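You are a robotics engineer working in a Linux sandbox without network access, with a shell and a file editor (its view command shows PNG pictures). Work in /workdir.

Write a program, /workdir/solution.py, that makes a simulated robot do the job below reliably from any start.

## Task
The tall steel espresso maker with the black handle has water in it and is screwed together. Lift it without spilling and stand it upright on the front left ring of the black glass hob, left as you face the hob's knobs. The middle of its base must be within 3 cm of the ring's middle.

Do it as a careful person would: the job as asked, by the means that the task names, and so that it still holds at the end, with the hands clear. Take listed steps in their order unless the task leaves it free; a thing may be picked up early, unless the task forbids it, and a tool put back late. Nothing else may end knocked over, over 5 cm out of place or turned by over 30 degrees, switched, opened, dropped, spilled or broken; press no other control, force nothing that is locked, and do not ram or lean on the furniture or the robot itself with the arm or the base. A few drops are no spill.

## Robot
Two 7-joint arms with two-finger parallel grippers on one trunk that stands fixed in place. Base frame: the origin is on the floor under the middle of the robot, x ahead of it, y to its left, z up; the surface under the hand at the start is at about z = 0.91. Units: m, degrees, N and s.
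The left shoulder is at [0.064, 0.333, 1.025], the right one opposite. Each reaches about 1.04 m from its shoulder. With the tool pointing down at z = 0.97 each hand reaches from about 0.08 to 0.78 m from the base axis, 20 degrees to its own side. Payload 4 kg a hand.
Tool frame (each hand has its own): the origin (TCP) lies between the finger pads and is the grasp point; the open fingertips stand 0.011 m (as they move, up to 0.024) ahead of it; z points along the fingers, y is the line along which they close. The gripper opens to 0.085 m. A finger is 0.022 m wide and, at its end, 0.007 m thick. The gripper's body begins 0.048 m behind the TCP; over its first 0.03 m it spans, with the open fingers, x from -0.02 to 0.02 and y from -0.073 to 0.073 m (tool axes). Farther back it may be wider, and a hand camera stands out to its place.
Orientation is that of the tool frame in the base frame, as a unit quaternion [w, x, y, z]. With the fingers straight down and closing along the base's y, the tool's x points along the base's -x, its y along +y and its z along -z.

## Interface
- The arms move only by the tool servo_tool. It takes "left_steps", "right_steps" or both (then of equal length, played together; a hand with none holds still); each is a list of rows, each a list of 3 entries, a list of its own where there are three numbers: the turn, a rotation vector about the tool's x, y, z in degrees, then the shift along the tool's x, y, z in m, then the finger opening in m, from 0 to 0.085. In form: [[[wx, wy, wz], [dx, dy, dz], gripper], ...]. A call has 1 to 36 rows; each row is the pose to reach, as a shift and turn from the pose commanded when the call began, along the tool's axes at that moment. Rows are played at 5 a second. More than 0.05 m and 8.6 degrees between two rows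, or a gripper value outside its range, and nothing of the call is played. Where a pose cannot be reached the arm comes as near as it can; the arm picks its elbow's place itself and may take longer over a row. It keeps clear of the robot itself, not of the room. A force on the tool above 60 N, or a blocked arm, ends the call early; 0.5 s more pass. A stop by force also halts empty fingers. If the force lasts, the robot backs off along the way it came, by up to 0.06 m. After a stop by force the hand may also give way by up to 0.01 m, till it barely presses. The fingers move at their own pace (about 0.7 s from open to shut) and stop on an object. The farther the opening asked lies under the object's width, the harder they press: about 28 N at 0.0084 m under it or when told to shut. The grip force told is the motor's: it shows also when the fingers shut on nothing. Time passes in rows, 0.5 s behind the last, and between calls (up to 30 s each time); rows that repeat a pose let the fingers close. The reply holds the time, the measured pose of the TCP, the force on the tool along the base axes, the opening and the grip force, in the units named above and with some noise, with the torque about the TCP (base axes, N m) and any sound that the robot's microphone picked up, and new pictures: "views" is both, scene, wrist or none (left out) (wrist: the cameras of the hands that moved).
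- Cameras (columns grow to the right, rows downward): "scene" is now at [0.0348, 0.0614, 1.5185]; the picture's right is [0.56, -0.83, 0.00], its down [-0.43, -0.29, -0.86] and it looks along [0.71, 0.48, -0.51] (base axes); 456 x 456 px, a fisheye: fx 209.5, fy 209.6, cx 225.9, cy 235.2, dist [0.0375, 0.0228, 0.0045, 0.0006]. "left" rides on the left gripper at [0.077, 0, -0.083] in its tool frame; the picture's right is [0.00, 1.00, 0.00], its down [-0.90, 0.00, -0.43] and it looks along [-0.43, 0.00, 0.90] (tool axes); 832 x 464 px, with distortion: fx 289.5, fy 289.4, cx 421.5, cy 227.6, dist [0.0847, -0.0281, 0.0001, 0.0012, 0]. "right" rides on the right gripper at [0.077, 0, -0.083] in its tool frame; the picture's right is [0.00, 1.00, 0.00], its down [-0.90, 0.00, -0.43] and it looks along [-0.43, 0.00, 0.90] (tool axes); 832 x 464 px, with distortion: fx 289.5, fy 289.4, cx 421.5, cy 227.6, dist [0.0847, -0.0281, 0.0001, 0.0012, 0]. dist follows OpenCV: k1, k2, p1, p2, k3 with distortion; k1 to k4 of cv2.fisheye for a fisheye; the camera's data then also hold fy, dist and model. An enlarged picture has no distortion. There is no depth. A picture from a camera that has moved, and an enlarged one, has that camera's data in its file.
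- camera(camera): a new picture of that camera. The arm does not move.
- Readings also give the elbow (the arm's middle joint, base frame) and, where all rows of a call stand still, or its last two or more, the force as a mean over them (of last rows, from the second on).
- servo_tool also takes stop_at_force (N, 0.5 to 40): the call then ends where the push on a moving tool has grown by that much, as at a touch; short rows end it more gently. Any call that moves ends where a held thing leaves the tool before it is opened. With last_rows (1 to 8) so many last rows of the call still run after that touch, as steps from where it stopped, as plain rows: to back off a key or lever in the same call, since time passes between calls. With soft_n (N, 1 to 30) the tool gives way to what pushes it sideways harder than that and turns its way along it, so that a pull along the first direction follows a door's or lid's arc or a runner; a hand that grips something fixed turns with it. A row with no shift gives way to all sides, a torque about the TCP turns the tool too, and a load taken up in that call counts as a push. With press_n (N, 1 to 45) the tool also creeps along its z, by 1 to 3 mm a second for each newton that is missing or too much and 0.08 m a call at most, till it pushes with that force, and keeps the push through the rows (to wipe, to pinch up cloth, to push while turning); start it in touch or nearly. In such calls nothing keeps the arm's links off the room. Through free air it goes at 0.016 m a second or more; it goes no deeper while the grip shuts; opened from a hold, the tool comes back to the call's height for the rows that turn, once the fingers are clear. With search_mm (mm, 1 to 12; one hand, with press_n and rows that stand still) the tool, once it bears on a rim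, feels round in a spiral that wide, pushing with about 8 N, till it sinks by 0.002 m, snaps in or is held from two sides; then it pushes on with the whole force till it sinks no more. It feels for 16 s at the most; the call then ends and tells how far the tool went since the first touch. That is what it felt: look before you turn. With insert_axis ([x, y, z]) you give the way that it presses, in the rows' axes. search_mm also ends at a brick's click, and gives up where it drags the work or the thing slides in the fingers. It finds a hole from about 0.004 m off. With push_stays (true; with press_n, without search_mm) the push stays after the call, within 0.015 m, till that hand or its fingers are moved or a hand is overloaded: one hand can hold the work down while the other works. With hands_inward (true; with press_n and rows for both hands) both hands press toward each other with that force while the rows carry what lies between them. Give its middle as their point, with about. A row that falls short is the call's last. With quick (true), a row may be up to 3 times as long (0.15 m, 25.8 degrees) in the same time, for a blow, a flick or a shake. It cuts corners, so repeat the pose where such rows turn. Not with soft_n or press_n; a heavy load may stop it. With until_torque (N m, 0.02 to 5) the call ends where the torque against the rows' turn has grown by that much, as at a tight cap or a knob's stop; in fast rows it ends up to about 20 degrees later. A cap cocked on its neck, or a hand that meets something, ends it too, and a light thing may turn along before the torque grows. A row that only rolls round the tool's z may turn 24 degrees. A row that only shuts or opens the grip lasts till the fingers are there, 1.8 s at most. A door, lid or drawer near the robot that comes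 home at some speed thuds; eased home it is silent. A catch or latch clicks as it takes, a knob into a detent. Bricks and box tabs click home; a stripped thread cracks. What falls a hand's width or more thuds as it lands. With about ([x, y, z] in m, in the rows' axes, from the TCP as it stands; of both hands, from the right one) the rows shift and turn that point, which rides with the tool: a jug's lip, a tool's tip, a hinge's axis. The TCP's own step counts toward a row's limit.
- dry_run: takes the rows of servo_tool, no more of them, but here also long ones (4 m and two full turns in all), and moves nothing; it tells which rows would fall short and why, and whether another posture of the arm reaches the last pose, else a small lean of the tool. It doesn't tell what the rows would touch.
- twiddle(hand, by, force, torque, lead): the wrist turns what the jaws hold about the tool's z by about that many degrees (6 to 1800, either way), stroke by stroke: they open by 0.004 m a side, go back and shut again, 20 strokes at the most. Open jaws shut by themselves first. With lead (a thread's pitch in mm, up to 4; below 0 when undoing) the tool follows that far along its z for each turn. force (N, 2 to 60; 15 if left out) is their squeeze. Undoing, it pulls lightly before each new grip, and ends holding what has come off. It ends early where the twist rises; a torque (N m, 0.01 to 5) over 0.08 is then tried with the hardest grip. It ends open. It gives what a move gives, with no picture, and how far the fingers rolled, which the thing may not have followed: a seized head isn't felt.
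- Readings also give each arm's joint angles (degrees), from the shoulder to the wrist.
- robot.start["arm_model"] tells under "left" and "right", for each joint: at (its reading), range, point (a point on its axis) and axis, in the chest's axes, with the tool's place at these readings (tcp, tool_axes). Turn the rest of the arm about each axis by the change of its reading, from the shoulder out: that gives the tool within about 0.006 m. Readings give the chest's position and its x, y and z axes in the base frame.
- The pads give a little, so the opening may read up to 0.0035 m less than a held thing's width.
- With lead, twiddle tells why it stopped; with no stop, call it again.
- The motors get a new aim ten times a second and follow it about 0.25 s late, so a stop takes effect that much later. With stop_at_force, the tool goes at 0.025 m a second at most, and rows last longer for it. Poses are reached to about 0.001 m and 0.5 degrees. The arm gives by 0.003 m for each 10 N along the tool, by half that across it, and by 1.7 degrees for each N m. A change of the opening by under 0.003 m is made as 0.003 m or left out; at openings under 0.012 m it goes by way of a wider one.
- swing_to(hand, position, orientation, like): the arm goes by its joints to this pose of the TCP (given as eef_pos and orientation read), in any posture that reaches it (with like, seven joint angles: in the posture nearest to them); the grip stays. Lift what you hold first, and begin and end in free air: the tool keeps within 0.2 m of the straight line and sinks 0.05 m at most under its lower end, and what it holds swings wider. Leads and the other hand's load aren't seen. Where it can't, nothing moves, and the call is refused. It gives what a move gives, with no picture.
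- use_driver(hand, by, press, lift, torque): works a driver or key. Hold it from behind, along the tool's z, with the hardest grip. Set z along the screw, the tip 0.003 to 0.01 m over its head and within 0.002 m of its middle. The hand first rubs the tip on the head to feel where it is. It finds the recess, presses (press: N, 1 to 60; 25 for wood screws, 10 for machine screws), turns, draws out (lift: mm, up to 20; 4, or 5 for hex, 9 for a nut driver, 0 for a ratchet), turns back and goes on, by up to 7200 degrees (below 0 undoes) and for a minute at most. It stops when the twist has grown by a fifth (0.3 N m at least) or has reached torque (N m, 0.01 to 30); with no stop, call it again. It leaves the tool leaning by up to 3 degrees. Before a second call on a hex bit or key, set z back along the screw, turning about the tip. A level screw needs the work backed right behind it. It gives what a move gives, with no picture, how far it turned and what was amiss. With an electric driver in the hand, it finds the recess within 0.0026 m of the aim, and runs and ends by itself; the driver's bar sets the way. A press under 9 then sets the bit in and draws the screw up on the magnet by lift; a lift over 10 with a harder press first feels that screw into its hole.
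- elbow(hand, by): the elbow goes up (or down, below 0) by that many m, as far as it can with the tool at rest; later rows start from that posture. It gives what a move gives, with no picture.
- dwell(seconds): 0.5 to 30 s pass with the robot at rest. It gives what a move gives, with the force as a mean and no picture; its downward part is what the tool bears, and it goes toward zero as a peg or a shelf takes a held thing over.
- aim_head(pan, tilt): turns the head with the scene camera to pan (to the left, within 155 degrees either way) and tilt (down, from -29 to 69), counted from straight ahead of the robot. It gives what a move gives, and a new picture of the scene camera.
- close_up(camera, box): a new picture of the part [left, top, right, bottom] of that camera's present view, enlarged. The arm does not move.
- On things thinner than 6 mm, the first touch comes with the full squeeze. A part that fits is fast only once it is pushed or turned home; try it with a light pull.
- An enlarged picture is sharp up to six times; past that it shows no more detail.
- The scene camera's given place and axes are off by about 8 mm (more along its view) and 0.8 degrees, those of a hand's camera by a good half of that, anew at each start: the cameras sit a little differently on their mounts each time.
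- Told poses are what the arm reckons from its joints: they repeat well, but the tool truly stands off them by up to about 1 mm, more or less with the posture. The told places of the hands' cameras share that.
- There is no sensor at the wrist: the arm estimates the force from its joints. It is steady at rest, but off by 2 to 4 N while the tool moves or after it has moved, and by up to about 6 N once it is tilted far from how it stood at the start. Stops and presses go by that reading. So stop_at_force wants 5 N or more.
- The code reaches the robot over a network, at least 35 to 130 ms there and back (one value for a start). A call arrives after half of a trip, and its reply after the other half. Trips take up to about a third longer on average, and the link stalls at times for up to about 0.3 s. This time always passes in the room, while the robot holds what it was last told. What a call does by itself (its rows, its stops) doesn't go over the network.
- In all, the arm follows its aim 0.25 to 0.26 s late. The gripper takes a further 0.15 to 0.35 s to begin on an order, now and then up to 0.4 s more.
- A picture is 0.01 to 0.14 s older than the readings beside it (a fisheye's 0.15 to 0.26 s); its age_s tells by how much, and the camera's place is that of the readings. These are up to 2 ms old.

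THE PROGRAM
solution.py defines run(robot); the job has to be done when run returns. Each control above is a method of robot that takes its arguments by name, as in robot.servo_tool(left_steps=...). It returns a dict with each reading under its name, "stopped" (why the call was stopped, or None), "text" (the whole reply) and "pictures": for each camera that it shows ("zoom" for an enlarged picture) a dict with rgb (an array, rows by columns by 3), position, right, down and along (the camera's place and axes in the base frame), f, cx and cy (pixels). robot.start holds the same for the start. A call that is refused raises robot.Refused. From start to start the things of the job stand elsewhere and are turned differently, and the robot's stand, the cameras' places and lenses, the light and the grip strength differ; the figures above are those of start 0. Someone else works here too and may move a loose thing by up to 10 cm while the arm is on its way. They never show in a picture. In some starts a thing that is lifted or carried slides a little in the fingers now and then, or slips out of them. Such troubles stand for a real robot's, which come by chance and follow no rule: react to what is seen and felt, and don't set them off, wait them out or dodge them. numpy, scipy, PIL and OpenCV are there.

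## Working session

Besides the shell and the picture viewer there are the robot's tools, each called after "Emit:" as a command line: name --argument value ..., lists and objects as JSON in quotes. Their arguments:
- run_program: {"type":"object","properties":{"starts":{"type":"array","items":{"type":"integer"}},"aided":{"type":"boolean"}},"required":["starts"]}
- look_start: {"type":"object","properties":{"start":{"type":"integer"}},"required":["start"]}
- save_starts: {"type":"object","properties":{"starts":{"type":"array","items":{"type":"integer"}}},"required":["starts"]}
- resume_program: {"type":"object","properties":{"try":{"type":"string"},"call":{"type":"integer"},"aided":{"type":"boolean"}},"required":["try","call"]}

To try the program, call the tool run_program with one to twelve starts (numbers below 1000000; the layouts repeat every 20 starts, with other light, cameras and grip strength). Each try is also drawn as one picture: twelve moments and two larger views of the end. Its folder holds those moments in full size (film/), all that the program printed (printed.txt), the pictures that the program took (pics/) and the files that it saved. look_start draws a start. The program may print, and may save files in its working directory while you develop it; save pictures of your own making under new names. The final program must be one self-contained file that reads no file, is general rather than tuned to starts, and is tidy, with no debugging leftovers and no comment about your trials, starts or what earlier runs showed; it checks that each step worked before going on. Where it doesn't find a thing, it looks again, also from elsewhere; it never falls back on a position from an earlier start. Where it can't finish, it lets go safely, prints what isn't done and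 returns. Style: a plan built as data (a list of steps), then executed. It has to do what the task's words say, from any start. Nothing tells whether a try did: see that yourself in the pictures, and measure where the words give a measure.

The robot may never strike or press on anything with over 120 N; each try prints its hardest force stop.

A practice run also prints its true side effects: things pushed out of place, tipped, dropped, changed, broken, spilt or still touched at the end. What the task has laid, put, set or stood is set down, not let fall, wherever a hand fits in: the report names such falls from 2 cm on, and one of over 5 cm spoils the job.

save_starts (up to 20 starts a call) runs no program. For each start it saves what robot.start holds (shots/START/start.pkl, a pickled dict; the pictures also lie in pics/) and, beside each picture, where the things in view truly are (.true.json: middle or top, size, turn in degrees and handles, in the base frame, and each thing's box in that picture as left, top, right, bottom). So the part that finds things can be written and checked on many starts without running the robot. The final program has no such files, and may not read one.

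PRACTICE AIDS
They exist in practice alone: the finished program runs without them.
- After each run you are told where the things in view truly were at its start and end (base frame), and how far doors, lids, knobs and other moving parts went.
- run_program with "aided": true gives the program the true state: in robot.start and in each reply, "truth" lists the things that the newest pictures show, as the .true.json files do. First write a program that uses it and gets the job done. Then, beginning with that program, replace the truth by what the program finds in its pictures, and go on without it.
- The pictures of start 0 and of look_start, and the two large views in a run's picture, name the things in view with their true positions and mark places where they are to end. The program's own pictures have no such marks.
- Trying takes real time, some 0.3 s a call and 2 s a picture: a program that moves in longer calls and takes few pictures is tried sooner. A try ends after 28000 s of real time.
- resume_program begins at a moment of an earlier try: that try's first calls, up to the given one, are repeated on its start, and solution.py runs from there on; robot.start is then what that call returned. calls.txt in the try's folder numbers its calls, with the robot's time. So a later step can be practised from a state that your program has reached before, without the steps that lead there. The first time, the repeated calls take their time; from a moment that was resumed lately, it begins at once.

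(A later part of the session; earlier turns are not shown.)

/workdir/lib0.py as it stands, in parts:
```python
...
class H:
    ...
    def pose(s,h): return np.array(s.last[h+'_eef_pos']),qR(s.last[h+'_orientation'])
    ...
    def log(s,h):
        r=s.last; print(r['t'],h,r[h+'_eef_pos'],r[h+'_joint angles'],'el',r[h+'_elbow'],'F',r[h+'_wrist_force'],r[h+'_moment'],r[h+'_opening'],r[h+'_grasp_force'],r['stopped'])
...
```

Emit:
run_program --starts '[0,9,17,19]' --aided true

```text
start 0: the program crashed; ended at 41 s after 26 calls; force stops 0; side effects: moka pot/cap is still touched; picture: runs/004_start0/film.png
truly, at the start (base frame, m): espresso maker boiler middle [0.911, 0.026, 0.946], turned -94.0 degrees; front left ring top [0.745, 0.155, 0.912], turned -90.0 degrees; espresso cup middle [0.645, 0.43, 0.938], turned 150.0 degrees; espresso cup middle [0.75, 0.42, 0.938], turned 110.0 degrees; oven temperature dial middle [0.325, -0.22, 0.802], turned to 0.0 degrees (shut 0.0, open 260.0); oven mode dial middle [0.325, 0.12, 0.802], turned to 0.0 degrees (shut 0.0, open 270.0); top cutlery unit drawer middle [0.54, 0.552, 0.78], slid to 0.0 (shut 0.0, open 0.475); teaspoon middle [0.73, 0.525, 0.917], turned 5.0 degrees; saucer middle [0.68, 0.61, 0.918], turned -90.0 degrees
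truly, at the end (base frame, m): espresso maker boiler middle [0.747, 0.154, 0.997], turned -95.0 degrees; front left ring top [0.745, 0.155, 0.912], turned -90.0 degrees; espresso maker top middle [0.744, 0.146, 1.075], turned -95.0 degrees; espresso maker lid middle [0.742, 0.148, 1.131], turned to -0.0 degrees (shut 0.0, open 108.0); swing-top jar lid middle [0.973, 0.3, 1.019], turned to 192.0 degrees (shut 0.0, open 192.0); swing-top coffee jar middle [1.009, 0.193, 0.977], turned -71.0 degrees; swing-top jar clasp middle [1.031, 0.127, 1.005], turned to 33.0 degrees (shut 0.0, open 75.0); trivet middle [0.7, -0.54, 0.919], turned -90.0 degrees; sugar bowl lid middle [0.885, 0.495, 0.986], turned -90.0 degrees; rear left ring knob middle [1.117, 0.187, 1.128], turned to 0.0 degrees (shut 0.0, open 285.0); sugar bowl middle [0.885, 0.495, 0.942], turned -90.0 degrees; front left ring knob middle [1.117, 0.262, 1.128], turned to 0.0 degrees (shut 0.0, open 285.0); timer dial middle [1.118, 0.028, 1.128], turned to 0.0 degrees (shut 0.0, open 300.0); spoon middle [0.71, -0.68, 0.919], turned -5.0 degrees; sponge middle [0.66, -0.78, 0.926]
truly, parts that move: oven temperature dial turns from 0 (shut) to 260 (open) degrees: 0 at the start, 0 to 0 on the way, 0 at the end; oven mode dial turns from 0 (shut) to 270 (open) degrees: 0 at the start, 0 to 0 on the way, 0 at the end; top cutlery unit drawer slides from 0 (shut) to 475 (open) mm: 0 at the start, 0 to 0 on the way, 0 at the end; espresso maker lid turns from 0 (shut) to 108 (open) degrees: -0 at the start, -0 to -0 on the way, -0 at the end; swing-top jar lid turns from 0 (shut) to 192 (open) degrees: 192 at the start, 192 to 192 on the way, 192 at the end; swing-top jar clasp turns from 0 (shut) to 75 (open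) degrees: 33 at the start, 33 to 33 on the way, 33 at the end; rear left ring knob turns from 0 (shut) to 285 (open) degrees: 0 at the start, 0 to 0 on the way, 0 at the end; front left ring knob turns from 0 (shut) to 285 (open) degrees: 0 at the start, 0 to 0 on the way, 0 at the end
 0.946], -94.0, 0)
27.6 left [0.8017, 0.1138, 1.0401] [-0.8, 45.5, -5.2, 93.7, 49.8, -49.0, -27.6] el [0.3599, 0.3389, 1.3202] F [7.0, 1.5, 2.2] [0.36, 0.6, -0.62] 0.0851 0.1 None
   mid0 ([0.911, 0.026, 0.946], -94.0, 0)
28.9 left [0.8489, 0.0761, 1.0164] [3.8, 52.5, -4.3, 82.9, 47.6, -45.0, -28.7] el [0.3929, 0.313, 1.281] F [5.5, 1.6, 1.9] [0.32, 0.51, -0.59] 0.0851 0.0 None
   near0 ([0.911, 0.026, 0.946], -94.0, 0)
   nearzoom ([0.911, 0.026, 0.946], -94.0, 0)
31.3 left [0.9083, 0.0293, 1.0162] [7.3, 59.6, -5.7, 65.6, 52.4, -35.6, -36.7] el [0.42, 0.289, 1.238] F [5.1, 2.1, -0.1] [0.23, 0.28, -0.61] 0.0851 0.1 None
   at ([0.911, 0.026, 0.946], -94.0, 0)
33.3 left [0.9081, 0.029, 1.0165] [7.3, 59.6, -5.7, 65.6, 52.3, -35.7, -36.6] el [0.42, 0.289, 1.238] F [5.0, 2.4, 0.0] [0.21, 0.34, -0.59] 0.0743 27.2 None
   grip ([0.912, 0.026, 0.946], -94.0, 0)
35.1 left [0.9087, 0.0284, 1.0185] [7.0, 59.0, -6.6, 64.7, 56.4, -32.9, -41.2] el [0.4179, 0.2909, 1.2421] F [6.2, 3.0, -7.1] [0.3, 0.32, -0.74] 0.0743 28.1 None
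36.2 left [0.9087, 0.0283, 1.0183] [7.0, 59.0, -6.6, 64.7, 56.4, -32.9, -41.2] el [0.4179, 0.2909, 1.2421] F [6.1, 3.0, -7.1] [0.29, 0.32, -0.75] 0.0743 28.3 None
   lift ([0.91, 0.025, 0.948], -94.0, 2)
39.9 left [0.7413, 0.1579, 1.0671] [-6.6, 38.4, -4.7, 105.2, 53.6, -56.6, -26.1] el [0.3179, 0.3659, 1.3549] F [7.1, 2.3, -6.8] [0.36, 0.26, -0.67] 0.0743 27.3 None
40.9 left [0.7414, 0.1578, 1.0669] [-6.6, 38.4, -4.7, 105.2, 53.6, -56.6, -26.1] el [0.3181, 0.3648, 1.3551] F [7.1, 2.3, -6.9] [0.35, 0.26, -0.66] 0.0743 28.0 None
   over ([0.747, 0.154, 0.997], -95.0, 2)
Traceback (most recent call last):
  File "solution.py", line 73, in run
    h.move(hand,G-0.003*Z,R,g=0.0,step=0.0015,stop_at_force=6); h.last=robot.dwell(seconds=0.5); h.log(hand); snap('set',hand)
    ~~~~~~^^^^^^^^^^^^^^^^^^^^^^^^^^^^^^^^^^^^^^^^^^^^^^^^^^^^
  File "solution.py", line 20, in move
    s.last=s.robot.servo_tool(**{h+'_steps':rr},**k); s.log(h); return s.last
           ~~~~~~~~~~~~~~~~~~^^^^^^^^^^^^^^^^^^^^^^^
Refused: the rows must be a list of 1 to 36 entries

start 9: the program ran to its end; ended at 68 s after 35 calls; force stops 0; side effects: none; picture: runs/004_start9/film.png
truly, at the start (base frame, m): espresso maker boiler middle [0.861, -0.306, 0.946], turned -94.0 degrees; front left ring top [0.695, 0.155, 0.912], turned -90.0 degrees; oven temperature dial middle [0.275, -0.22, 0.802], turned to 0.0 degrees (shut 0.0, open 260.0); oven mode dial middle [0.275, 0.12, 0.802], turned to 0.0 degrees (shut 0.0, open 270.0)
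truly, at the end (base frame, m): espresso maker boiler middle [0.695, 0.155, 0.946], turned -70.0 degrees; front left ring top [0.695, 0.155, 0.912], turned -90.0 degrees; espresso cup middle [0.595, 0.43, 0.938], turned 150.0 degrees; espresso cup middle [0.7, 0.42, 0.938], turned 110.0 degrees; trivet middle [0.65, -0.54, 0.919], turned -90.0 degrees; teaspoon middle [0.68, 0.525, 0.917], turned 5.0 degrees; saucer middle [0.63, 0.61, 0.918], turned -90.0 degrees; espresso maker lid middle [0.697, 0.148, 1.08], turned to -0.0 degrees (shut 0.0, open 108.0); sugar bowl lid middle [0.835, 0.495, 0.986], turned -90.0 degrees; espresso maker top middle [0.697, 0.147, 1.024], turned -70.0 degrees; sugar bowl middle [0.835, 0.495, 0.942], turned -90.0 degrees; spoon middle [0.66, -0.68, 0.919], turned -5.0 degrees; mug middle [0.81, 0.64, 0.957], turned -140.0 degrees; saucer middle [0.65, 0.75, 0.918], turned -90.0 degrees; top cutlery unit drawer middle [0.49, 0.552, 0.78], slid to 0.0 (shut 0.0, open 0.475); sponge middle [0.61, -0.78, 0.926]
truly, parts that move: oven temperature dial turns from 0 (shut) to 260 (open) degrees: 0 at the start, 0 to 0 on the way, 0 at the end; oven mode dial turns from 0 (shut) to 270 (open) degrees: 0 at the start, 0 to 0 on the way, 0 at the end; top cutlery unit drawer slides from 0 (shut) to 475 (open) mm: 0 at the start, 0 to 0 on the way, 0 at the end; espresso maker lid turns from 0 (shut) to 108 (open) degrees: -0 at the start, -0 to -0 on the way, -0 at the end; swing-top jar lid turns from 0 (shut) to 192 (open) degrees: 192 at the start, 192 to 192 on the way, 192 at the end; swing-top jar clasp turns from 0 (shut) to 75 (open) degrees: 33 at the start, 33 to 33 on the way, 33 at the end; rear right ring knob turns from 0 (shut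) to 285 (open) degrees: 0 at the start, 0 to 0 on the way, 0 at the end; timer start key slides from 0 (shut) to 2 (open) mm: -0 at the start, -0 to -0 on the way, -0 at the end
861, -0.306, 0.946], -94.0, 0)
38.5 right [0.8584, -0.3042, 1.0159] [51.8, 93.6, 105.3, 72.8, -55.6, 28.7, -41.5] el [0.3301, -0.0089, 0.9928] F [-0.2, -2.7, 3.2] [0.4, -0.05, 0.5] 0.0852 0.0 None
   at ([0.861, -0.306, 0.946], -94.0, 0)
40.8 right [0.8581, -0.3039, 1.0163] [51.5, 94.4, 106.9, 72.5, -57.3, 30.2, -41.0] el [0.3313, -0.0099, 0.9872] F [0.8, -3.1, 2.6] [0.54, 0.0, 0.27] 0.0744 20.8 None
   grip ([0.861, -0.306, 0.946], -94.0, 0)
42.6 right [0.8582, -0.3031, 1.0452] [51.4, 91.6, 107.4, 71.7, -55.9, 31.0, -39.7] el [0.3331, -0.0101, 1.0071] F [1.5, -2.2, -5.1] [0.53, -0.02, 0.19] 0.0744 21.0 None
43.7 right [0.8582, -0.3031, 1.045] [51.4, 91.6, 107.4, 71.7, -55.9, 31.0, -39.7] el [0.3331, -0.0101, 1.0071] F [1.5, -2.4, -5.1] [0.53, -0.03, 0.23] 0.0744 21.3 None
   lift ([0.861, -0.306, 0.975], -94.0, 0)
50.7 right [0.6897, 0.1548, 1.0461] [81.5, 94.3, 117.9, 55.3, -47.5, 52.9, -57.9] el [0.137, 0.082, 0.987] F [0.6, -1.2, -5.7] [0.36, 0.11, 0.33] 0.0744 20.6 None
51.8 right [0.6894, 0.1552, 1.0459] [81.5, 94.4, 117.9, 55.2, -47.5, 53.0, -57.9] el [0.137, 0.082, 0.987] F [1.0, -1.6, -5.2] [0.45, 0.14, 0.35] 0.0744 20.8 None
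   over ([0.694, 0.154, 0.976], -70.0, 0)
57.2 right [0.6905, 0.1562, 1.0165] [81.3, 97.3, 118.6, 55.4, -49.3, 53.0, -59.3] el [0.138, 0.0801, 0.966] F [0.0, -2.2, 0.1] [0.54, 0.35, 0.39] 0.0744 20.8 stopped in row 23 (right hand): the force on the tool changed by as much as was asked; the commanded pose now lies on the row's line, as far along as the tool got
58.2 right [0.6906, 0.1563, 1.0165] [81.3, 97.3, 118.6, 55.4, -49.3, 53.1, -59.3] el [0.138, 0.0801, 0.966] F [0.2, -1.6, -0.5] [0.52, 0.36, 0.31] 0.0744 21.0 None
   set ([0.694, 0.155, 0.946], -70.0, 0)
59.9 right [0.6906, 0.1563, 1.0165] [81.3, 97.3, 118.6, 55.4, -49.3, 53.0, -59.3] el [0.138, 0.0801, 0.966] F [1.0, -2.2, 3.3] [0.4, 0.25, 0.39] 0.0852 0.0 None
61.9 right [0.6138, 0.1771, 1.0165] [90.0, 98.7, 119.5, 61.0, -48.1, 57.3, -59.0] el [0.0749, 0.0851, 0.955] F [1.1, -2.6, 3.3] [0.31, 0.42, 0.5] 0.0852 0.1 None
   back ([0.695, 0.155, 0.946], -70.0, 0)
63.5 right [0.535, 0.197, 1.1158] [95.6, 86.1, 121.3, 56.6, -44.7, 69.0, -52.2] el [0.0338, 0.0899, 1.0479] F [-0.4, -0.4, 2.5] [0.22, 0.29, 0.34] 0.0852 0.1 None
   check ([0.695, 0.155, 0.946], -70.0, 0)
68.3 right [0.5488, -0.4392, 1.203] [73.3, 22.9, 129.2, 124.5, -95.7, 60.2, 100.8] el [0.123, -0.1729, 1.4101] F [-0.3, -0.7, 1.5] [0.19, -0.03, 0.25] 0.0852 0.0 None
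   end ([0.695, 0.155, 0.946], -70.0, 0)

start 17: the program ran to its end; ended at 60 s after 35 calls; force stops 0; side effects: none; picture: runs/004_start17/film.png
truly, at the start (base frame, m): espresso maker boiler middle [0.748, -0.121, 0.946], turned -94.0 degrees; front left ring top [0.695, 0.155, 0.912], turned -90.0 degrees; oven temperature dial middle [0.275, -0.22, 0.802], turned to 0.0 degrees (shut 0.0, open 260.0); oven mode dial middle [0.275, 0.12, 0.802], turned to 0.0 degrees (shut 0.0, open 270.0); espresso maker lid middle [0.747, -0.129, 1.08], turned to -0.0 degrees (shut 0.0, open 108.0); espresso maker top middle [0.747, -0.13, 1.024], turned -94.0 degrees
truly, at the end (base frame, m): espresso maker boiler middle [0.696, 0.156, 0.946], turned -95.0 degrees; front left ring top [0.695, 0.155, 0.912], turned -90.0 degrees; espresso cup middle [0.595, 0.43, 0.938], turned 150.0 degrees; espresso cup middle [0.7, 0.42, 0.938], turned 110.0 degrees; trivet middle [0.65, -0.54, 0.919], turned -90.0 degrees; teaspoon middle [0.68, 0.525, 0.917], turned 5.0 degrees; saucer middle [0.63, 0.61, 0.918], turned -90.0 degrees; espresso maker lid middle [0.695, 0.148, 1.08], turned to -0.0 degrees (shut 0.0, open 108.0); sugar bowl lid middle [0.835, 0.495, 0.986], turned -90.0 degrees; espresso maker top middle [0.695, 0.147, 1.024], turned -95.0 degrees; sugar bowl middle [0.835, 0.495, 0.942], turned -90.0 degrees; spoon middle [0.66, -0.68, 0.919], turned -5.0 degrees; mug middle [0.81, 0.64, 0.957], turned -140.0 degrees; swing-top jar lid middle [0.81, 0.154, 1.019], turned to 192.0 degrees (shut 0.0, open 192.0); saucer middle [0.65, 0.75, 0.918], turned -90.0 degrees; top cutlery unit drawer middle [0.49, 0.552, 0.78], slid to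 0.0 (shut 0.0, open 0.475)
truly, parts that move: oven temperature dial turns from 0 (shut) to 260 (open) degrees: 0 at the start, 0 to 0 on the way, 0 at the end; oven mode dial turns from 0 (shut) to 270 (open) degrees: 0 at the start, 0 to 0 on the way, 0 at the end; espresso maker lid turns from 0 (shut) to 108 (open) degrees: -0 at the start, -0 to -0 on the way, -0 at the end; swing-top jar lid turns from 0 (shut) to 192 (open) degrees: 192 at the start, 192 to 192 on the way, 192 at the end; top cutlery unit drawer slides from 0 (shut) to 475 (open) mm: 0 at the start, 0 to 0 on the way, 0 at the end; swing-top jar clasp turns from 0 (shut) to 75 (open) degrees: 33 at the start, 33 to 33 on the way, 33 at the end; timer dial turns from 0 (shut) to 300 (open) degrees: 0 at the start, 0 to 0 on the way, 0 at the end; timer start key slides from 0 (shut) to 2 (open) mm: -0 at the start, -0 to -0 on the way, -0 at the end
, 0.946], -94.0, 0)
33.8 left [0.7449, -0.1193, 1.0156] [25.5, 49.1, -6.8, 91.8, 12.3, -42.2, -2.7] el [0.3489, 0.1981, 1.3011] F [3.3, -1.2, -2.6] [-0.41, -0.2, -0.34] 0.0853 0.0 None
   at ([0.748, -0.121, 0.946], -94.0, 0)
35.8 left [0.7452, -0.1189, 1.0162] [25.3, 49.2, -7.0, 91.8, 12.3, -42.7, -2.9] el [0.3501, 0.1991, 1.2999] F [2.8, -0.7, -1.9] [-0.33, -0.08, -0.36] 0.0745 27.8 None
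   grip ([0.748, -0.121, 0.946], -94.0, 0)
38.4 left [0.7446, -0.1186, 1.0458] [25.1, 46.0, -7.4, 91.4, 12.6, -39.0, -3.3] el [0.3362, 0.207, 1.3181] F [3.7, -0.1, -10.6] [-0.34, -0.26, -0.47] 0.0745 27.5 None
39.4 left [0.7446, -0.1186, 1.046] [25.1, 46.0, -7.4, 91.4, 12.6, -39.1, -3.3] el [0.3362, 0.207, 1.3181] F [3.6, -0.1, -10.6] [-0.33, -0.25, -0.45] 0.0745 27.6 None
   lift ([0.748, -0.121, 0.976], -94.0, 0)
43.9 left [0.6913, 0.1573, 1.0468] [-8.4, 36.2, -6.6, 115.3, 50.7, -59.3, -19.2] el [0.304, 0.3719, 1.3648] F [2.6, -1.6, -10.9] [-0.37, -0.35, -0.14] 0.0745 27.7 None
44.9 left [0.6913, 0.1572, 1.0466] [-8.4, 36.2, -6.6, 115.3, 50.6, -59.3, -19.2] el [0.3039, 0.3709, 1.3649] F [2.6, -1.6, -11.1] [-0.35, -0.37, -0.13] 0.0745 27.6 None
   over ([0.694, 0.155, 0.977], -95.0, 0)
51.0 left [0.6926, 0.1581, 1.0161] [-8.3, 40.4, -6.4, 115.7, 49.1, -62.3, -15.3] el [0.329, 0.375, 1.346] F [3.9, -0.7, -7.0] [-0.62, -0.2, -0.29] 0.0745 27.4 stopped in row 24 (left hand): the force on the tool changed by as much as was asked; the commanded pose now lies on the row's line, as far along as the tool got
52.0 left [0.6926, 0.158, 1.0161] [-8.3, 40.4, -6.4, 115.7, 49.1, -62.3, -15.3] el [0.329, 0.375, 1.346] F [3.7, -0.8, -7.7] [-0.59, -0.19, -0.28] 0.0745 27.4 None
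   set ([0.696, 0.156, 0.946], -95.0, 0)
53.8 left [0.6926, 0.158, 1.016] [-8.3, 40.5, -6.4, 115.7, 49.1, -62.2, -15.3] el [0.3291, 0.3749, 1.345] F [3.7, 0.0, -2.4] [-0.46, -0.15, -0.41] 0.085 0.0 None
56.5 left [0.6315, 0.2097, 1.0153] [-16.4, 37.5, -4.6, 125.8, 56.3, -69.9, -12.6] el [0.3041, 0.4069, 1.3587] F [4.5, -1.4, -2.2] [-0.32, -0.16, -0.33] 0.085 0.0 None
   back ([0.696, 0.156, 0.946], -95.0, 0)
58.1 left [0.5695, 0.2604, 1.1159] [-25.6, 14.3, -2.0, 125.8, 78.8, -61.9, -40.2] el [0.1509, 0.3801, 1.4329] F [5.7, -0.7, -0.8] [-0.2, 0.07, -0.5] 0.085 0.0 None
   check ([0.696, 0.156, 0.946], -95.0, 0)
60.2 left [0.5505, 0.4408, 1.1989] [-28.2, -7.4, 1.2, 123.2, 84.1, -27.7, -72.4] el [0.0101, 0.3092, 1.442] F [4.2, -3.4, -2.5] [-0.05, -0.28, 0.22] 0.085 0.0 None
   end ([0.696, 0.156, 0.946], -95.0, 0)

start 19: the program ran to its end; ended at 61 s after 35 calls; force stops 0; side effects: none; picture: runs/004_start19/film.png
truly, at the start (base frame, m): espresso maker boiler middle [0.861, 0.069, 0.946], turned -94.0 degrees; front left ring top [0.695, 0.205, 0.912], turned -90.0 degrees; espresso cup middle [0.595, 0.48, 0.938], turned 150.0 degrees; espresso cup middle [0.7, 0.47, 0.938], turned 110.0 degrees; oven mode dial middle [0.275, 0.17, 0.802], turned to 0.0 degrees (shut 0.0, open 270.0); oven temperature dial middle [0.275, -0.17, 0.802], turned to 0.0 degrees (shut 0.0, open 260.0); teaspoon middle [0.68, 0.575, 0.917], turned 5.0 degrees; top cutlery unit drawer middle [0.49, 0.602, 0.78], slid to 0.0 (shut 0.0, open 0.475); saucer middle [0.63, 0.66, 0.918], turned -90.0 degrees
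truly, at the end (base frame, m): espresso maker boiler middle [0.696, 0.204, 0.946], turned -95.0 degrees; espresso cup middle [0.595, 0.48, 0.938], turned 150.0 degrees; trivet middle [0.65, -0.49, 0.919], turned -90.0 degrees; espresso cup middle [0.7, 0.47, 0.938], turned 110.0 degrees; espresso maker lid middle [0.695, 0.197, 1.08], turned to -0.0 degrees (shut 0.0, open 108.0); espresso maker top middle [0.695, 0.196, 1.024], turned -95.0 degrees; teaspoon middle [0.68, 0.575, 0.917], turned 5.0 degrees; saucer middle [0.63, 0.66, 0.918], turned -90.0 degrees; spoon middle [0.66, -0.63, 0.919], turned -5.0 degrees; sugar bowl lid middle [0.835, 0.545, 0.986], turned -90.0 degrees; sugar bowl middle [0.835, 0.545, 0.942], turned -90.0 degrees; sponge middle [0.61, -0.73, 0.926]; swing-top jar lid middle [0.923, 0.343, 1.019], turned to 192.0 degrees (shut 0.0, open 192.0); mug middle [0.81, 0.69, 0.957], turned -140.0 degrees
truly, parts that move: oven mode dial turns from 0 (shut) to 270 (open) degrees: 0 at the start, 0 to 0 on the way, 0 at the end; oven temperature dial turns from 0 (shut) to 260 (open) degrees: 0 at the start, 0 to 0 on the way, 0 at the end; top cutlery unit drawer slides from 0 (shut) to 475 (open) mm: 0 at the start, 0 to 0 on the way, 0 at the end; swing-top jar lid turns from 0 (shut) to 192 (open) degrees: 192 at the start, 192 to 192 on the way, 192 at the end; espresso maker lid turns from 0 (shut) to 108 (open) degrees: -0 at the start, -0 to -0 on the way, -0 at the end; swing-top jar clasp turns from 0 (shut) to 75 (open) degrees: 33 at the start, 33 to 33 on the way, 33 at the end; rear left ring knob turns from 0 (shut) to 285 (open) degrees: 0 at the start, 0 to 0 on the way, 0 at the end; front left ring knob turns from 0 (shut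) to 285 (open) degrees: 0 at the start, 0 to 0 on the way, 0 at the end
1, 0.069, 0.946], -94.0, 0)
   nearzoom ([0.861, 0.069, 0.946], -94.0, 0)
34.6 left [0.858, 0.0717, 1.0158] [6.6, 53.2, 0.0, 80.7, 47.7, -45.7, -32.7] el [0.395, 0.2968, 1.277] F [-3.2, -3.3, 4.8] [0.88, 0.57, 0.83] 0.0853 0.1 None
   at ([0.861, 0.069, 0.946], -94.0, 0)
36.7 left [0.8577, 0.0716, 1.0159] [6.6, 53.2, 0.0, 80.8, 47.7, -45.7, -32.6] el [0.395, 0.2968, 1.277] F [-4.5, -3.1, 4.4] [0.8, 0.64, 0.9] 0.0745 36.3 None
   grip ([0.861, 0.069, 0.946], -94.0, 0)
39.6 left [0.858, 0.0718, 1.0454] [6.2, 50.4, -0.7, 80.1, 50.6, -43.0, -36.1] el [0.3831, 0.3, 1.2932] F [-3.3, -3.3, -4.1] [0.77, 0.6, 0.99] 0.0745 36.7 None
40.7 left [0.8581, 0.0718, 1.0463] [6.2, 50.4, -0.7, 80.0, 50.7, -42.9, -36.2] el [0.3831, 0.3, 1.2932] F [-3.6, -3.7, -3.9] [0.74, 0.62, 1.07] 0.0745 36.4 None
   lift ([0.862, 0.069, 0.976], -94.0, 0)
45.2 left [0.6916, 0.2074, 1.0453] [-8.1, 36.2, 3.5, 114.6, 57.2, -66.0, -25.5] el [0.3059, 0.3699, 1.364] F [-0.8, -3.8, -1.7] [1.07, 0.82, 0.55] 0.0745 36.6 None
46.2 left [0.6918, 0.2072, 1.0458] [-8.1, 36.2, 3.5, 114.6, 57.2, -66.0, -25.5] el [0.3059, 0.3699, 1.364] F [-0.9, -3.7, -1.8] [1.05, 0.81, 0.55] 0.0745 36.7 None
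   over ([0.696, 0.205, 0.976], -95.0, 0)
52.0 left [0.6925, 0.2073, 1.0162] [-8.7, 40.5, 3.1, 114.6, 56.6, -68.8, -22.0] el [0.33, 0.3771, 1.344] F [-2.5, -2.8, 1.6] [0.94, 0.45, 0.61] 0.0745 36.7 stopped in row 23 (left hand): the force on the tool changed by as much as was asked; the commanded pose now lies on the row's line, as far along as the tool got
53.1 left [0.6925, 0.2073, 1.0162] [-8.7, 40.5, 3.1, 114.6, 56.6, -68.8, -22.0] el [0.33, 0.3771, 1.344] F [-3.0, -3.0, 0.4] [0.87, 0.5, 0.66] 0.0745 36.7 None
   set ([0.696, 0.204, 0.946], -95.0, 0)
55.0 left [0.6924, 0.2073, 1.0162] [-8.7, 40.6, 3.1, 114.6, 56.6, -68.8, -22.0] el [0.33, 0.3771, 1.344] F [-2.9, -2.7, 5.1] [0.95, 0.57, 0.61] 0.0853 0.2 None
57.0 left [0.6313, 0.2586, 1.0165] [-16.8, 37.9, 5.3, 123.4, 64.2, -76.2, -18.6] el [0.306, 0.4101, 1.3568] F [-2.3, -2.8, 4.2] [1.01, 0.69, 0.55] 0.0853 0.1 None
   back ([0.696, 0.204, 0.946], -95.0, 0)
58.8 left [0.5695, 0.3107, 1.1151] [-24.0, 16.8, 10.0, 122.4, 85.0, -70.8, -42.8] el [0.1699, 0.3851, 1.427] F [-2.3, -2.3, 3.0] [0.69, 0.23, 0.53] 0.0853 0.1 None
   check ([0.696, 0.204, 0.946], -95.0, 0)
60.9 left [0.5506, 0.4398, 1.2017] [-20.2, -7.9, 7.9, 122.9, 85.8, -26.0, -73.7] el [0.0038, 0.3149, 1.4421] F [-1.2, -5.5, 2.8] [0.53, 0.57, 0.85] 0.0853 0.0 None
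   end ([0.696, 0.204, 0.946], -95.0, 0)
```

```bash
cd /workdir; head -30 runs/004_start9/printed.txt; head -22 runs/004_start0/printed.txt; cat runs/004_start0/calls.txt | tr '\n' ';'; head -8 runs/004_start17/printed.txt; head -8 runs/004_start19/printed.txt
```

```text
1.2 left [0.3561, 0.1704, 1.1998] [23.0, 4.0, -5.6, 74.1, 0.3, 101.7, 151.6] el [0.0891, 0.324, 1.4451] F [-0.5, 0.1, -0.2] [-0.04, -0.06, -0.04] 0.0852 0.0 None
11.3 left [0.5499, 0.4401, 1.1997] [47.4, -21.4, 56.9, 124.5, 46.7, -1.2, -27.1] el [-0.035, 0.445, 1.4181] F [-3.0, -0.1, 3.6] [0.03, 0.48, 0.13] 0.0852 0.0 None
12.7 right [0.4107, -0.2554, 1.2004] [-25.0, 11.2, -48.1, 69.4, 8.6, 103.0, 159.4] el [0.127, -0.3689, 1.4379] F [-1.2, -1.9, 0.8] [0.31, -0.17, 0.02] 0.0852 0.1 None
23.2 right [0.5499, -0.4403, 1.2003] [46.9, -21.2, 56.8, 124.7, 43.3, -2.0, -23.8] el [-0.034, -0.4428, 1.419] F [-1.1, -1.6, 2.3] [0.32, 0.14, 0.41] 0.0852 0.1 None
   hob ([0.861, -0.306, 0.946], -94.0, 0)
[]
choice right -39.0
28.4 right [0.5775, 0.0644, 1.152] [40.5, 13.5, 4.5, 110.4, 7.2, -13.9, -8.0] el [0.1391, -0.2698, 1.4339] F [-0.5, -2.6, 1.3] [0.09, 0.15, 0.44] 0.0852 0.0 None
   ring ([0.861, -0.306, 0.946], -94.0, 0)
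32.0 right [0.7059, -0.181, 1.1003] [73.9, 86.1, 114.7, 85.2, -51.7, 46.5, -33.2] el [0.191, 0.07, 1.048] F [0.1, -1.2, 2.0] [0.5, -0.05, 0.23] 0.0852 0.0 None
   look0 ([0.861, -0.306, 0.946], -94.0, 0)
33.5 right [0.7516, -0.2145, 1.0431] [68.3, 95.6, 112.0, 85.8, -57.0, 37.6, -38.5] el [0.2279, 0.053, 0.9778] F [1.3, -1.7, 2.3] [0.45, -0.05, 0.35] 0.0852 0.0 None
   mid0 ([0.861, -0.306, 0.946], -94.0, 0)
35.3 right [0.7654, -0.2156, 1.0379] [67.3, 93.8, 109.0, 84.2, -54.6, 35.0, -41.0] el [0.2341, 0.052, 0.9911] F [1.3, -1.6, 2.4] [0.38, 0.07, 0.25] 0.0852 0.0 stopped in row 3 (right hand): the arm was blocked (forearm on something outside); the commanded pose is now the measured one
   near0 ([0.861, -0.306, 0.946], -94.0, 0)
   nearzoom ([0.861, -0.306, 0.946], -94.0, 0)
38.5 right [0.8584, -0.3042, 1.0159] [51.8, 93.6, 105.3, 72.8, -55.6, 28.7, -41.5] el [0.3301, -0.0089, 0.9928] F [-0.2, -2.7, 3.2] [0.4, -0.05, 0.5] 0.0852 0.0 None
   at ([0.861, -0.306, 0.946], -94.0, 0)
40.8 right [0.8581, -0.3039, 1.0163] [51.5, 94.4, 106.9, 72.5, -57.3, 30.2, -41.0] el [0.3313, -0.0099, 0.9872] F [0.8, -3.1, 2.6] [0.54, 0.0, 0.27] 0.0744 20.8 None
   grip ([0.861, -0.306, 0.946], -94.0, 0)
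42.6 right [0.8582, -0.3031, 1.0452] [51.4, 91.6, 107.4, 71.7, -55.9, 31.0, -39.7] el [0.3331, -0.0101, 1.0071] F [1.5, -2.2, -5.1] [0.53, -0.02, 0.19] 0.0744 21.0 None
43.7 right [0.8582, -0.3031, 1.045] [51.4, 91.6, 107.4, 71.7, -55.9, 31.0, -39.7] el [0.3331, -0.0101, 1.0071] F [1.5, -2.4, -5.1] [0.53, -0.03, 0.23] 0.0744 21.3 None
   lift ([0.861, -0.306, 0.975], -94.0, 0)
50.7 right [0.6897, 0.1548, 1.0461] [81.5, 94.3, 117.9, 55.3, -47.5, 52.9, -57.9] el [0.137, 0.082, 0.987] F [0.6, -1.2, -5.7] [0.36, 0.11, 0.33] 0.0744 20.6 None
51.8 right [0.6894, 0.1552, 1.0459] [81.5, 94.4, 117.9, 55.2, -47.5, 53.0, -57.9] el [0.137, 0.082, 0.987] F [1.0, -1.6, -5.2] [0.45, 0.14, 0.35] 0.0744 20.8 None
   over ([0.694, 0.154, 0.976], -70.0, 0)
57.2 right [0.6905, 0.1562, 1.0165] [81.3, 97.3, 118.6, 55.4, -49.3, 53.0, -59.3] el [0.138, 0.0801, 0.966] F [0.0, -2.2, 0.1] [0.54, 0.35, 0.39] 0.0744 20.8 stopped in row 23 (right hand): the force on the tool changed by as much as was asked; the commanded pose now lies on the row's line, as far along as the tool got
58.2 right [0.6906, 0.1563, 1.0165] [81.3, 97.3, 118.6, 55.4, -49.3, 53.1, -59.3] el [0.138, 0.0801, 0.966] F [0.2, -1.6, -0.5] [0.52, 0.36, 0.31] 0.0744 21.0 None
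   set ([0.694, 0.155, 0.946], -70.0, 0)
59.9 right [0.6906, 0.1563, 1.0165] [81.3, 97.3, 118.6, 55.4, -49.3, 53.0, -59.3] el [0.138, 0.0801, 0.966] F [1.0, -2.2, 3.3] [0.4, 0.25, 0.39] 0.0852 0.0 None
1.6 left [0.454, 0.3498, 1.1999] [40.6, 17.6, 66.9, 66.1, -16.9, 105.9, -159.6] el [0.1669, 0.2499, 1.424] F [0.6, 1.8, -0.2] [-0.19, 0.05, 0.04] 0.0851 0.1 None
8.6 left [0.5499, 0.4399, 1.1997] [45.8, -20.5, 56.4, 124.8, 55.2, -2.9, -36.4] el [-0.033, 0.4381, 1.4209] F [6.4, 1.6, 0.4] [0.16, 0.39, -0.05] 0.0851 0.0 None
9.8 right [0.3538, -0.1759, 1.1996] [26.5, 3.2, -0.9, 75.0, 0.0, 101.7, 152.6] el [0.0841, -0.3239, 1.4452] F [1.0, 0.2, 0.4] [-0.08, 0.1, 0.07] 0.0851 0.2 None
20.0 right [0.5502, -0.4396, 1.2005] [46.6, -21.0, 56.4, 124.4, 50.5, -1.6, -31.3] el [-0.034, -0.4411, 1.4201] F [0.1, -0.9, -0.3] [0.12, 0.01, 0.65] 0.0851 0.0 None
   hob ([0.911, 0.026, 0.946], -94.0, 0)
[]
choice left -39.0
23.9 left [0.5999, 0.193, 1.1489] [27.0, 1.8, 13.7, 125.2, 4.2, -16.8, -3.8] el [0.076, 0.3281, 1.4451] F [4.7, 2.7, 0.0] [0.05, 0.23, -0.41] 0.0851 0.2 None
   ring ([0.911, 0.026, 0.946], -94.0, 0)
26.1 left [0.7561, 0.1524, 1.1002] [-4.9, 32.4, -5.0, 98.1, 65.6, -41.8, -43.9] el [0.2841, 0.3542, 1.3801] F [5.4, 0.9, 2.1] [0.25, 0.41, -0.45] 0.0851 0.1 None
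   look0 ([0.911, 0.026, 0.946], -94.0, 0)
27.6 left [0.8017, 0.1138, 1.0401] [-0.8, 45.5, -5.2, 93.7, 49.8, -49.0, -27.6] el [0.3599, 0.3389, 1.3202] F [7.0, 1.5, 2.2] [0.36, 0.6, -0.62] 0.0851 0.1 None
   mid0 ([0.911, 0.026, 0.946], -94.0, 0)
28.9 left [0.8489, 0.0761, 1.0164] [3.8, 52.5, -4.3, 82.9, 47.6, -45.0, -28.7] el [0.3929, 0.313, 1.281] F [5.5, 1.6, 1.9] [0.32, 0.51, -0.59] 0.0851 0.0 None
   near0 ([0.911, 0.026, 0.946], -94.0, 0)
   nearzoom ([0.911, 0.026, 0.946], -94.0, 0)
31.3 left [0.9083, 0.0293, 1.0162] [7.3, 59.6, -5.7, 65.6, 52.4, -35.6, -36.7] el [0.42, 0.289, 1.238] F [5.1, 2.1, -0.1] [0.23, 0.28, -0.61] 0.0851 0.1 None
   at ([0.911, 0.026, 0.946], -94.0, 0)
33.3 left [0.9081, 0.029, 1.0165] [7.3, 59.6, -5.7, 65.6, 52.3, -35.7, -36.6] el [0.42, 0.289, 1.238] F [5.0, 2.4, 0.0] [0.21, 0.34, -0.59] 0.0743 27.2 None
   grip ([0.912, 0.026, 0.946], -94.0, 0)
35.1 left [0.9087, 0.0284, 1.0185] [7.0, 59.0, -6.6, 64.7, 56.4, -32.9, -41.2] el [0.4179, 0.2909, 1.2421] F [6.2, 3.0, -7.1] [0.3, 0.32, -0.74] 0.0743 28.1 None
36.2 left [0.9087, 0.0283, 1.0183] [7.0, 59.0, -6.6, 64.7, 56.4, -32.9, -41.2] el [0.4179, 0.2909, 1.2421] F [6.1, 3.0, -7.1] [0.29, 0.32, -0.75] 0.0743 28.3 None
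1 1.6 s servo_tool;2 8.6 s swing_to;3 9.8 s servo_tool;4 20.0 s swing_to;5 21.4 s aim_head;6 21.5 s close_up;7 23.9 s servo_tool;8 23.9 s camera;9 26.1 s servo_tool;10 26.2 s camera;11 27.6 s servo_tool;12 27.6 s camera;13 28.9 s servo_tool;14 29.0 s camera;15 29.1 s close_up;16 31.3 s servo_tool;17 31.3 s camera;18 33.3 s servo_tool;19 33.4 s camera;20 35.1 s servo_tool;21 36.2 s dwell;22 36.3 s camera;23 39.9 s servo_tool;24 40.9 s dwell;25 41.0 s camera;1.2 left [0.3427, 0.2046, 1.2001] [26.7, 0.1, 3.1, 78.1, -0.1, 101.7, 156.3] el [0.0629, 0.3339, 1.4461] F [3.1, -0.4, -1.0] [-0.04, 0.45, -0.11] 0.0853 0.0 None
11.6 left [0.5507, 0.4402, 1.2] [46.3, -20.6, 56.3, 124.6, 48.5, -2.0, -29.5] el [-0.0329, 0.4389, 1.42] F [3.0, -1.7, -2.7] [-0.22, -0.18, 0.05] 0.0853 0.2 None
12.7 right [0.3538, -0.1775, 1.2003] [29.5, 3.1, 2.5, 75.1, -0.2, 101.8, 153.0] el [0.082, -0.3229, 1.4448] F [-0.6, 0.1, -1.6] [0.18, 0.0, -0.04] 0.0853 0.0 None
22.9 right [0.55, -0.4398, 1.2004] [46.2, -20.8, 55.9, 124.4, 49.9, -1.3, -31.1] el [-0.0341, -0.4398, 1.4201] F [-1.3, 0.3, -0.6] [0.06, -0.5, -0.11] 0.0853 0.1 None
   hob ([0.748, -0.121, 0.946], -94.0, 0)
[('swing-top jar lid', [0.81, 0.154, 1.019], None)]
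choice left -39.0
26.7 left [0.5492, 0.196, 1.1507] [11.6, -4.8, -2.5, 131.6, 6.1, -17.1, -5.7] el [0.0259, 0.3422, 1.4441] F [5.8, -1.7, -1.2] [-0.2, 0.07, -0.13] 0.0853 0.1 None
1.6 left [0.4655, 0.3306, 1.2] [134.1, -35.4, 82.3, 63.9, 39.4, 115.2, 145.8] el [0.2339, 0.494, 1.371] F [-0.4, -1.7, -0.5] [0.4, -0.09, 0.03] 0.0853 0.0 None
11.5 left [0.5502, 0.4404, 1.1996] [47.5, -21.4, 57.0, 124.3, 50.1, -1.1, -30.7] el [-0.034, 0.445, 1.419] F [-1.5, -4.8, 3.0] [0.51, 0.52, 0.94] 0.0853 0.1 None
12.9 right [0.4378, -0.1923, 1.1997] [-0.5, 15.5, -30.5, 62.2, 8.0, 104.1, 152.7] el [0.169, -0.3369, 1.431] F [0.7, 1.0, -1.0] [-0.03, 0.2, -0.23] 0.0853 0.0 None
23.2 right [0.55, -0.4397, 1.1995] [46.1, -20.6, 56.2, 124.7, 49.1, -2.0, -30.1] el [-0.0342, -0.4391, 1.42] F [1.0, -0.4, 2.4] [-0.14, 0.58, 0.19] 0.0853 0.0 None
   hob ([0.861, 0.069, 0.946], -94.0, 0)
[('swing-top jar lid', [0.923, 0.343, 1.019], None)]
choice left -39.0
27.0 left [0.5485, 0.2353, 1.15] [5.7, -6.0, -4.3, 133.1, 4.2, -17.7, -3.8] el [0.016, 0.3399, 1.4429] F [-3.2, -3.5, 5.6] [0.82, 0.7, 0.78] 0.0853 0.0 None
```

View /workdir/runs/004_start0/film.png

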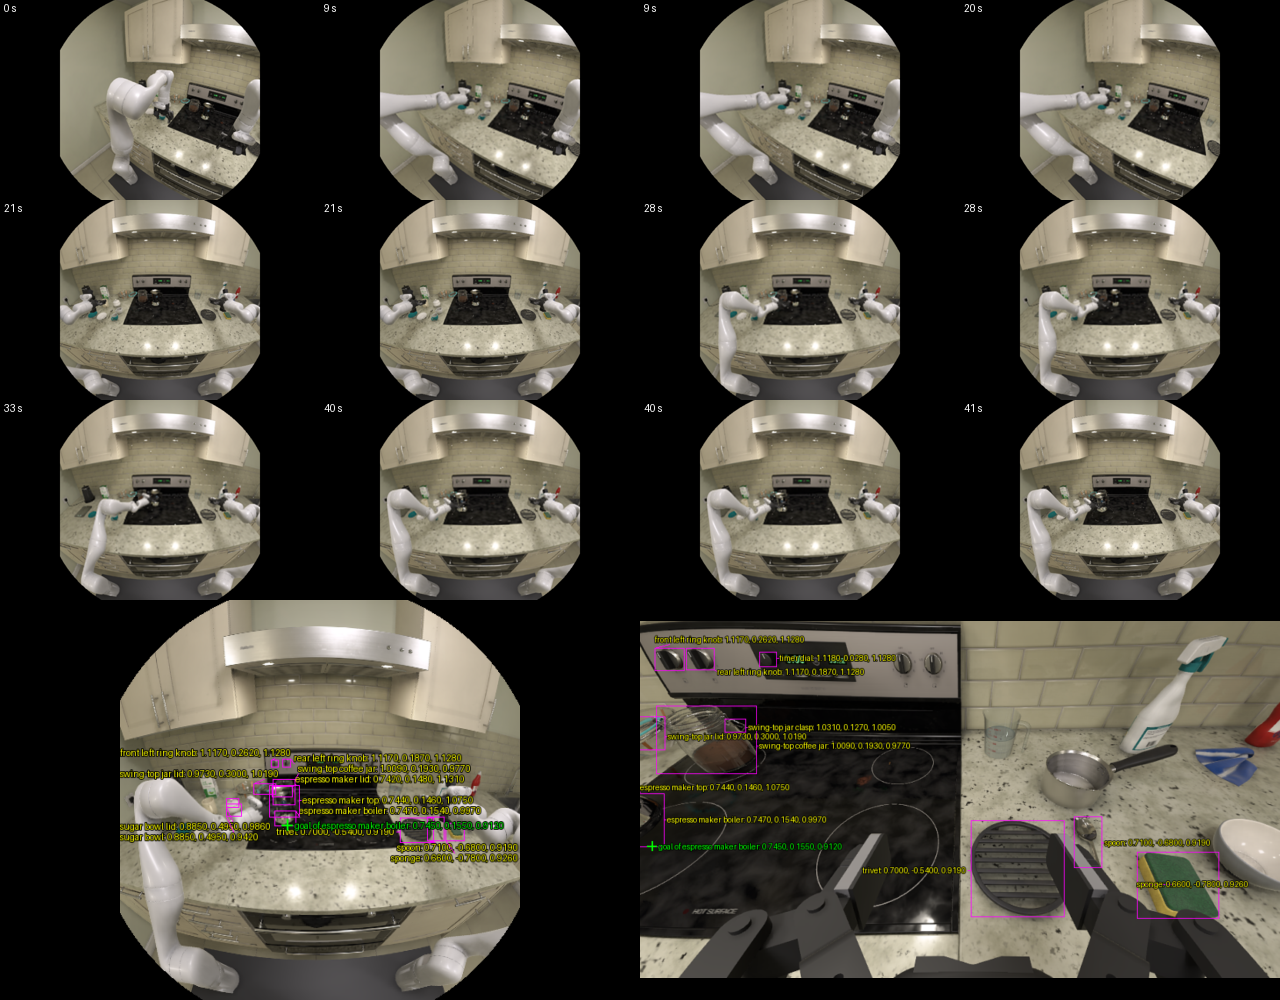

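```bash
cd /workdir; cat lib0.py > solution.py; cat >> solution.py <<'E'
def run(robot):
    h=H(robot); Z=np.array([0,0,1.])
    h.last=robot.dwell(seconds=0.5); h.log('left')
    p,R=h.pose('left')
    def rel(d,n=6,**k):
        d=R.T@np.array(d)
        h.last=robot.servo_tool(left_steps=[[[0,0,0],(d*min(1,(i+1)/n)).tolist(),0.0] for i in range(n+1)],**k); h.log('left')
        print('   ',[l for l in h.last['text'].split('\n') if not l.startswith(('left_','right_','chest','head'))])
    print(robot.dry_run(left_steps=[[[0,0,0],(R.T@Z*0.03).tolist(),0.0]])['text'])
    rel([0,0,0.03]); 
    h.last=robot.dwell(seconds=3); h.log('left')
    rel([0,0,0.015]); 
    for k in range(5): rel([-0.009,0.003,0],n=2)
    rel([0,0,-0.015])
E
```

```text
(no output)
```

Emit:
resume_program --try "runs/004_start0" --call 19 --aided true

```text
start 0: the program ran to its end; ended at 51 s after 11 calls; force stops 0; side effects: moka pot/cap is still touched; picture: runs/005_start0/film.png
truly, at the start (base frame, m): espresso maker boiler middle [0.911, 0.026, 0.946], turned -94.0 degrees; front left ring top [0.745, 0.155, 0.912], turned -90.0 degrees; espresso cup middle [0.645, 0.43, 0.938], turned 150.0 degrees; espresso cup middle [0.75, 0.42, 0.938], turned 110.0 degrees; oven temperature dial middle [0.325, -0.22, 0.802], turned to 0.0 degrees (shut 0.0, open 260.0); oven mode dial middle [0.325, 0.12, 0.802], turned to 0.0 degrees (shut 0.0, open 270.0); top cutlery unit drawer middle [0.54, 0.552, 0.78], slid to 0.0 (shut 0.0, open 0.475); teaspoon middle [0.73, 0.525, 0.917], turned 5.0 degrees; saucer middle [0.68, 0.61, 0.918], turned -90.0 degrees
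truly, at the end (base frame, m): espresso maker boiler middle [0.865, 0.04, 0.95], turned -94.0 degrees; front left ring top [0.745, 0.155, 0.912], turned -90.0 degrees; espresso maker top middle [0.867, 0.032, 1.027], turned -94.0 degrees; espresso maker lid middle [0.868, 0.033, 1.084], turned to -0.0 degrees (shut 0.0, open 108.0); swing-top jar clasp middle [1.031, 0.127, 1.005], turned to 33.0 degrees (shut 0.0, open 75.0); swing-top coffee jar middle [1.009, 0.193, 0.977], turned -71.0 degrees; timer dial middle [1.118, 0.028, 1.128], turned to 0.0 degrees (shut 0.0, open 300.0); swing-top jar lid middle [0.973, 0.3, 1.019], turned to 192.0 degrees (shut 0.0, open 192.0); timer start key middle [1.124, -0.08, 1.126], slid to -0.0 (shut 0.0, open 0.002); rear left ring knob middle [1.117, 0.187, 1.128], turned to 0.0 degrees (shut 0.0, open 285.0); trivet middle [0.7, -0.54, 0.919], turned -90.0 degrees; front left ring knob middle [1.117, 0.262, 1.128], turned to 0.0 degrees (shut 0.0, open 285.0); espresso cup middle [0.75, 0.42, 0.938], turned 110.0 degrees; spoon middle [0.71, -0.68, 0.919], turned -5.0 degrees; rear right ring knob middle [1.117, -0.287, 1.128], turned to 0.0 degrees (shut 0.0, open 285.0); espresso cup middle [0.645, 0.43, 0.938], turned 150.0 degrees
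truly, parts that move: oven temperature dial turns from 0 (shut) to 260 (open) degrees: 0 at the start, 0 to 0 on the way, 0 at the end; oven mode dial turns from 0 (shut) to 270 (open) degrees: 0 at the start, 0 to 0 on the way, 0 at the end; top cutlery unit drawer slides from 0 (shut) to 475 (open) mm: 0 at the start, 0 to 0 on the way, 0 at the end; espresso maker lid turns from 0 (shut) to 108 (open) degrees: -0 at the start, -0 to -0 on the way, -0 at the end; swing-top jar lid turns from 0 (shut) to 192 (open) degrees: 192 at the start, 192 to 192 on the way, 192 at the end; rear left ring knob turns from 0 (shut) to 285 (open) degrees: 0 at the start, 0 to 0 on the way, 0 at the end; front left ring knob turns from 0 (shut) to 285 (open) degrees: 0 at the start, 0 to 0 on the way, 0 at the end; rear right ring knob turns from 0 (shut) to 285 (open) degrees: 0 at the start, 0 to 0 on the way, 0 at the end
-0.57] 0.0743 27.7 None
every row is in reach
37.0 left [0.909, 0.0284, 1.0178] [7.0, 59.1, -6.6, 64.7, 56.1, -33.1, -40.6] el [0.419, 0.2909, 1.241] F [5.4, 2.0, -5.0] [0.15, 0.11, -0.68] 0.0743 27.8 stopped in row 7 (left hand): the arm was blocked; the commanded pose is now the measured one
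    ['t: 37.0', "left joints allow a turn about the tool's z of: [330.0, -360.0]", 'stops so far: 1', 'stopped in row 7 (left hand): the arm was blocked; the commanded pose is now the measured one']
40.5 left [0.9087, 0.0286, 1.0176] [7.0, 59.1, -6.5, 64.7, 56.0, -33.1, -40.4] el [0.4191, 0.2909, 1.2421] F [4.9, 2.3, -1.9] [0.16, 0.01, -0.67] 0.0743 27.7 None
42.5 left [0.9089, 0.0283, 1.0183] [6.9, 58.8, -7.0, 64.3, 58.4, -31.8, -43.0] el [0.4181, 0.2921, 1.244] F [5.7, 2.5, -6.8] [0.17, 0.32, -0.62] 0.0743 27.6 None
    ['t: 42.5', "left joints allow a turn about the tool's z of: [330.0, -360.0]", 'stops so far: 1']
43.7 left [0.9005, 0.0318, 1.0201] [6.6, 57.5, -7.0, 66.8, 56.8, -32.6, -41.3] el [0.413, 0.2949, 1.251] F [5.8, 2.2, -8.1] [0.08, 0.21, -0.66] 0.0743 27.5 None
    ['t: 43.7', "left joints allow a turn about the tool's z of: [330.0, -360.0]", 'stops so far: 1']
44.9 left [0.8914, 0.0347, 1.0344] [6.4, 55.4, -6.9, 69.4, 55.3, -33.5, -39.5] el [0.404, 0.2969, 1.2652] F [5.9, 1.6, -7.1] [0.09, 0.28, -0.63] 0.0743 27.6 None
    ['t: 44.9', "left joints allow a turn about the tool's z of: [330.0, -360.0]", 'stops so far: 1']
46.8 left [0.8825, 0.0377, 1.0342] [6.2, 54.3, -6.7, 72.0, 53.7, -34.5, -37.7] el [0.3999, 0.2979, 1.271] F [7.6, 1.8, -7.1] [0.08, 0.42, -0.82] 0.0743 27.9 None
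    ['t: 46.8', "left joints allow a turn about the tool's z of: [330.0, -360.0]", 'stops so far: 1']
48.0 left [0.8734, 0.0407, 1.0348] [6.1, 53.1, -6.6, 74.5, 52.2, -35.5, -35.9] el [0.3949, 0.3, 1.278] F [7.2, 1.8, -7.2] [0.23, 0.35, -0.89] 0.0743 27.6 None
    ['t: 48.0', "left joints allow a turn about the tool's z of: [330.0, -360.0]", 'stops so far: 1']
49.1 left [0.8641, 0.0435, 1.0345] [5.9, 52.1, -6.4, 77.0, 50.9, -36.6, -34.3] el [0.3899, 0.3011, 1.2839] F [7.2, 0.7, -7.4] [0.18, 0.22, -0.42] 0.0743 27.7 None
    ['t: 49.1', "left joints allow a turn about the tool's z of: [330.0, -360.0]", 'stops so far: 1']
51.1 left [0.8635, 0.0434, 1.0202] [6.1, 53.3, -6.1, 77.6, 49.1, -37.9, -32.2] el [0.3961, 0.3, 1.2772] F [6.6, 1.0, -7.3] [0.27, 0.31, -0.67] 0.0743 28.1 None
    ['t: 51.1', "left joints allow a turn about the tool's z of: [330.0, -360.0]", 'stops so far: 1']
```

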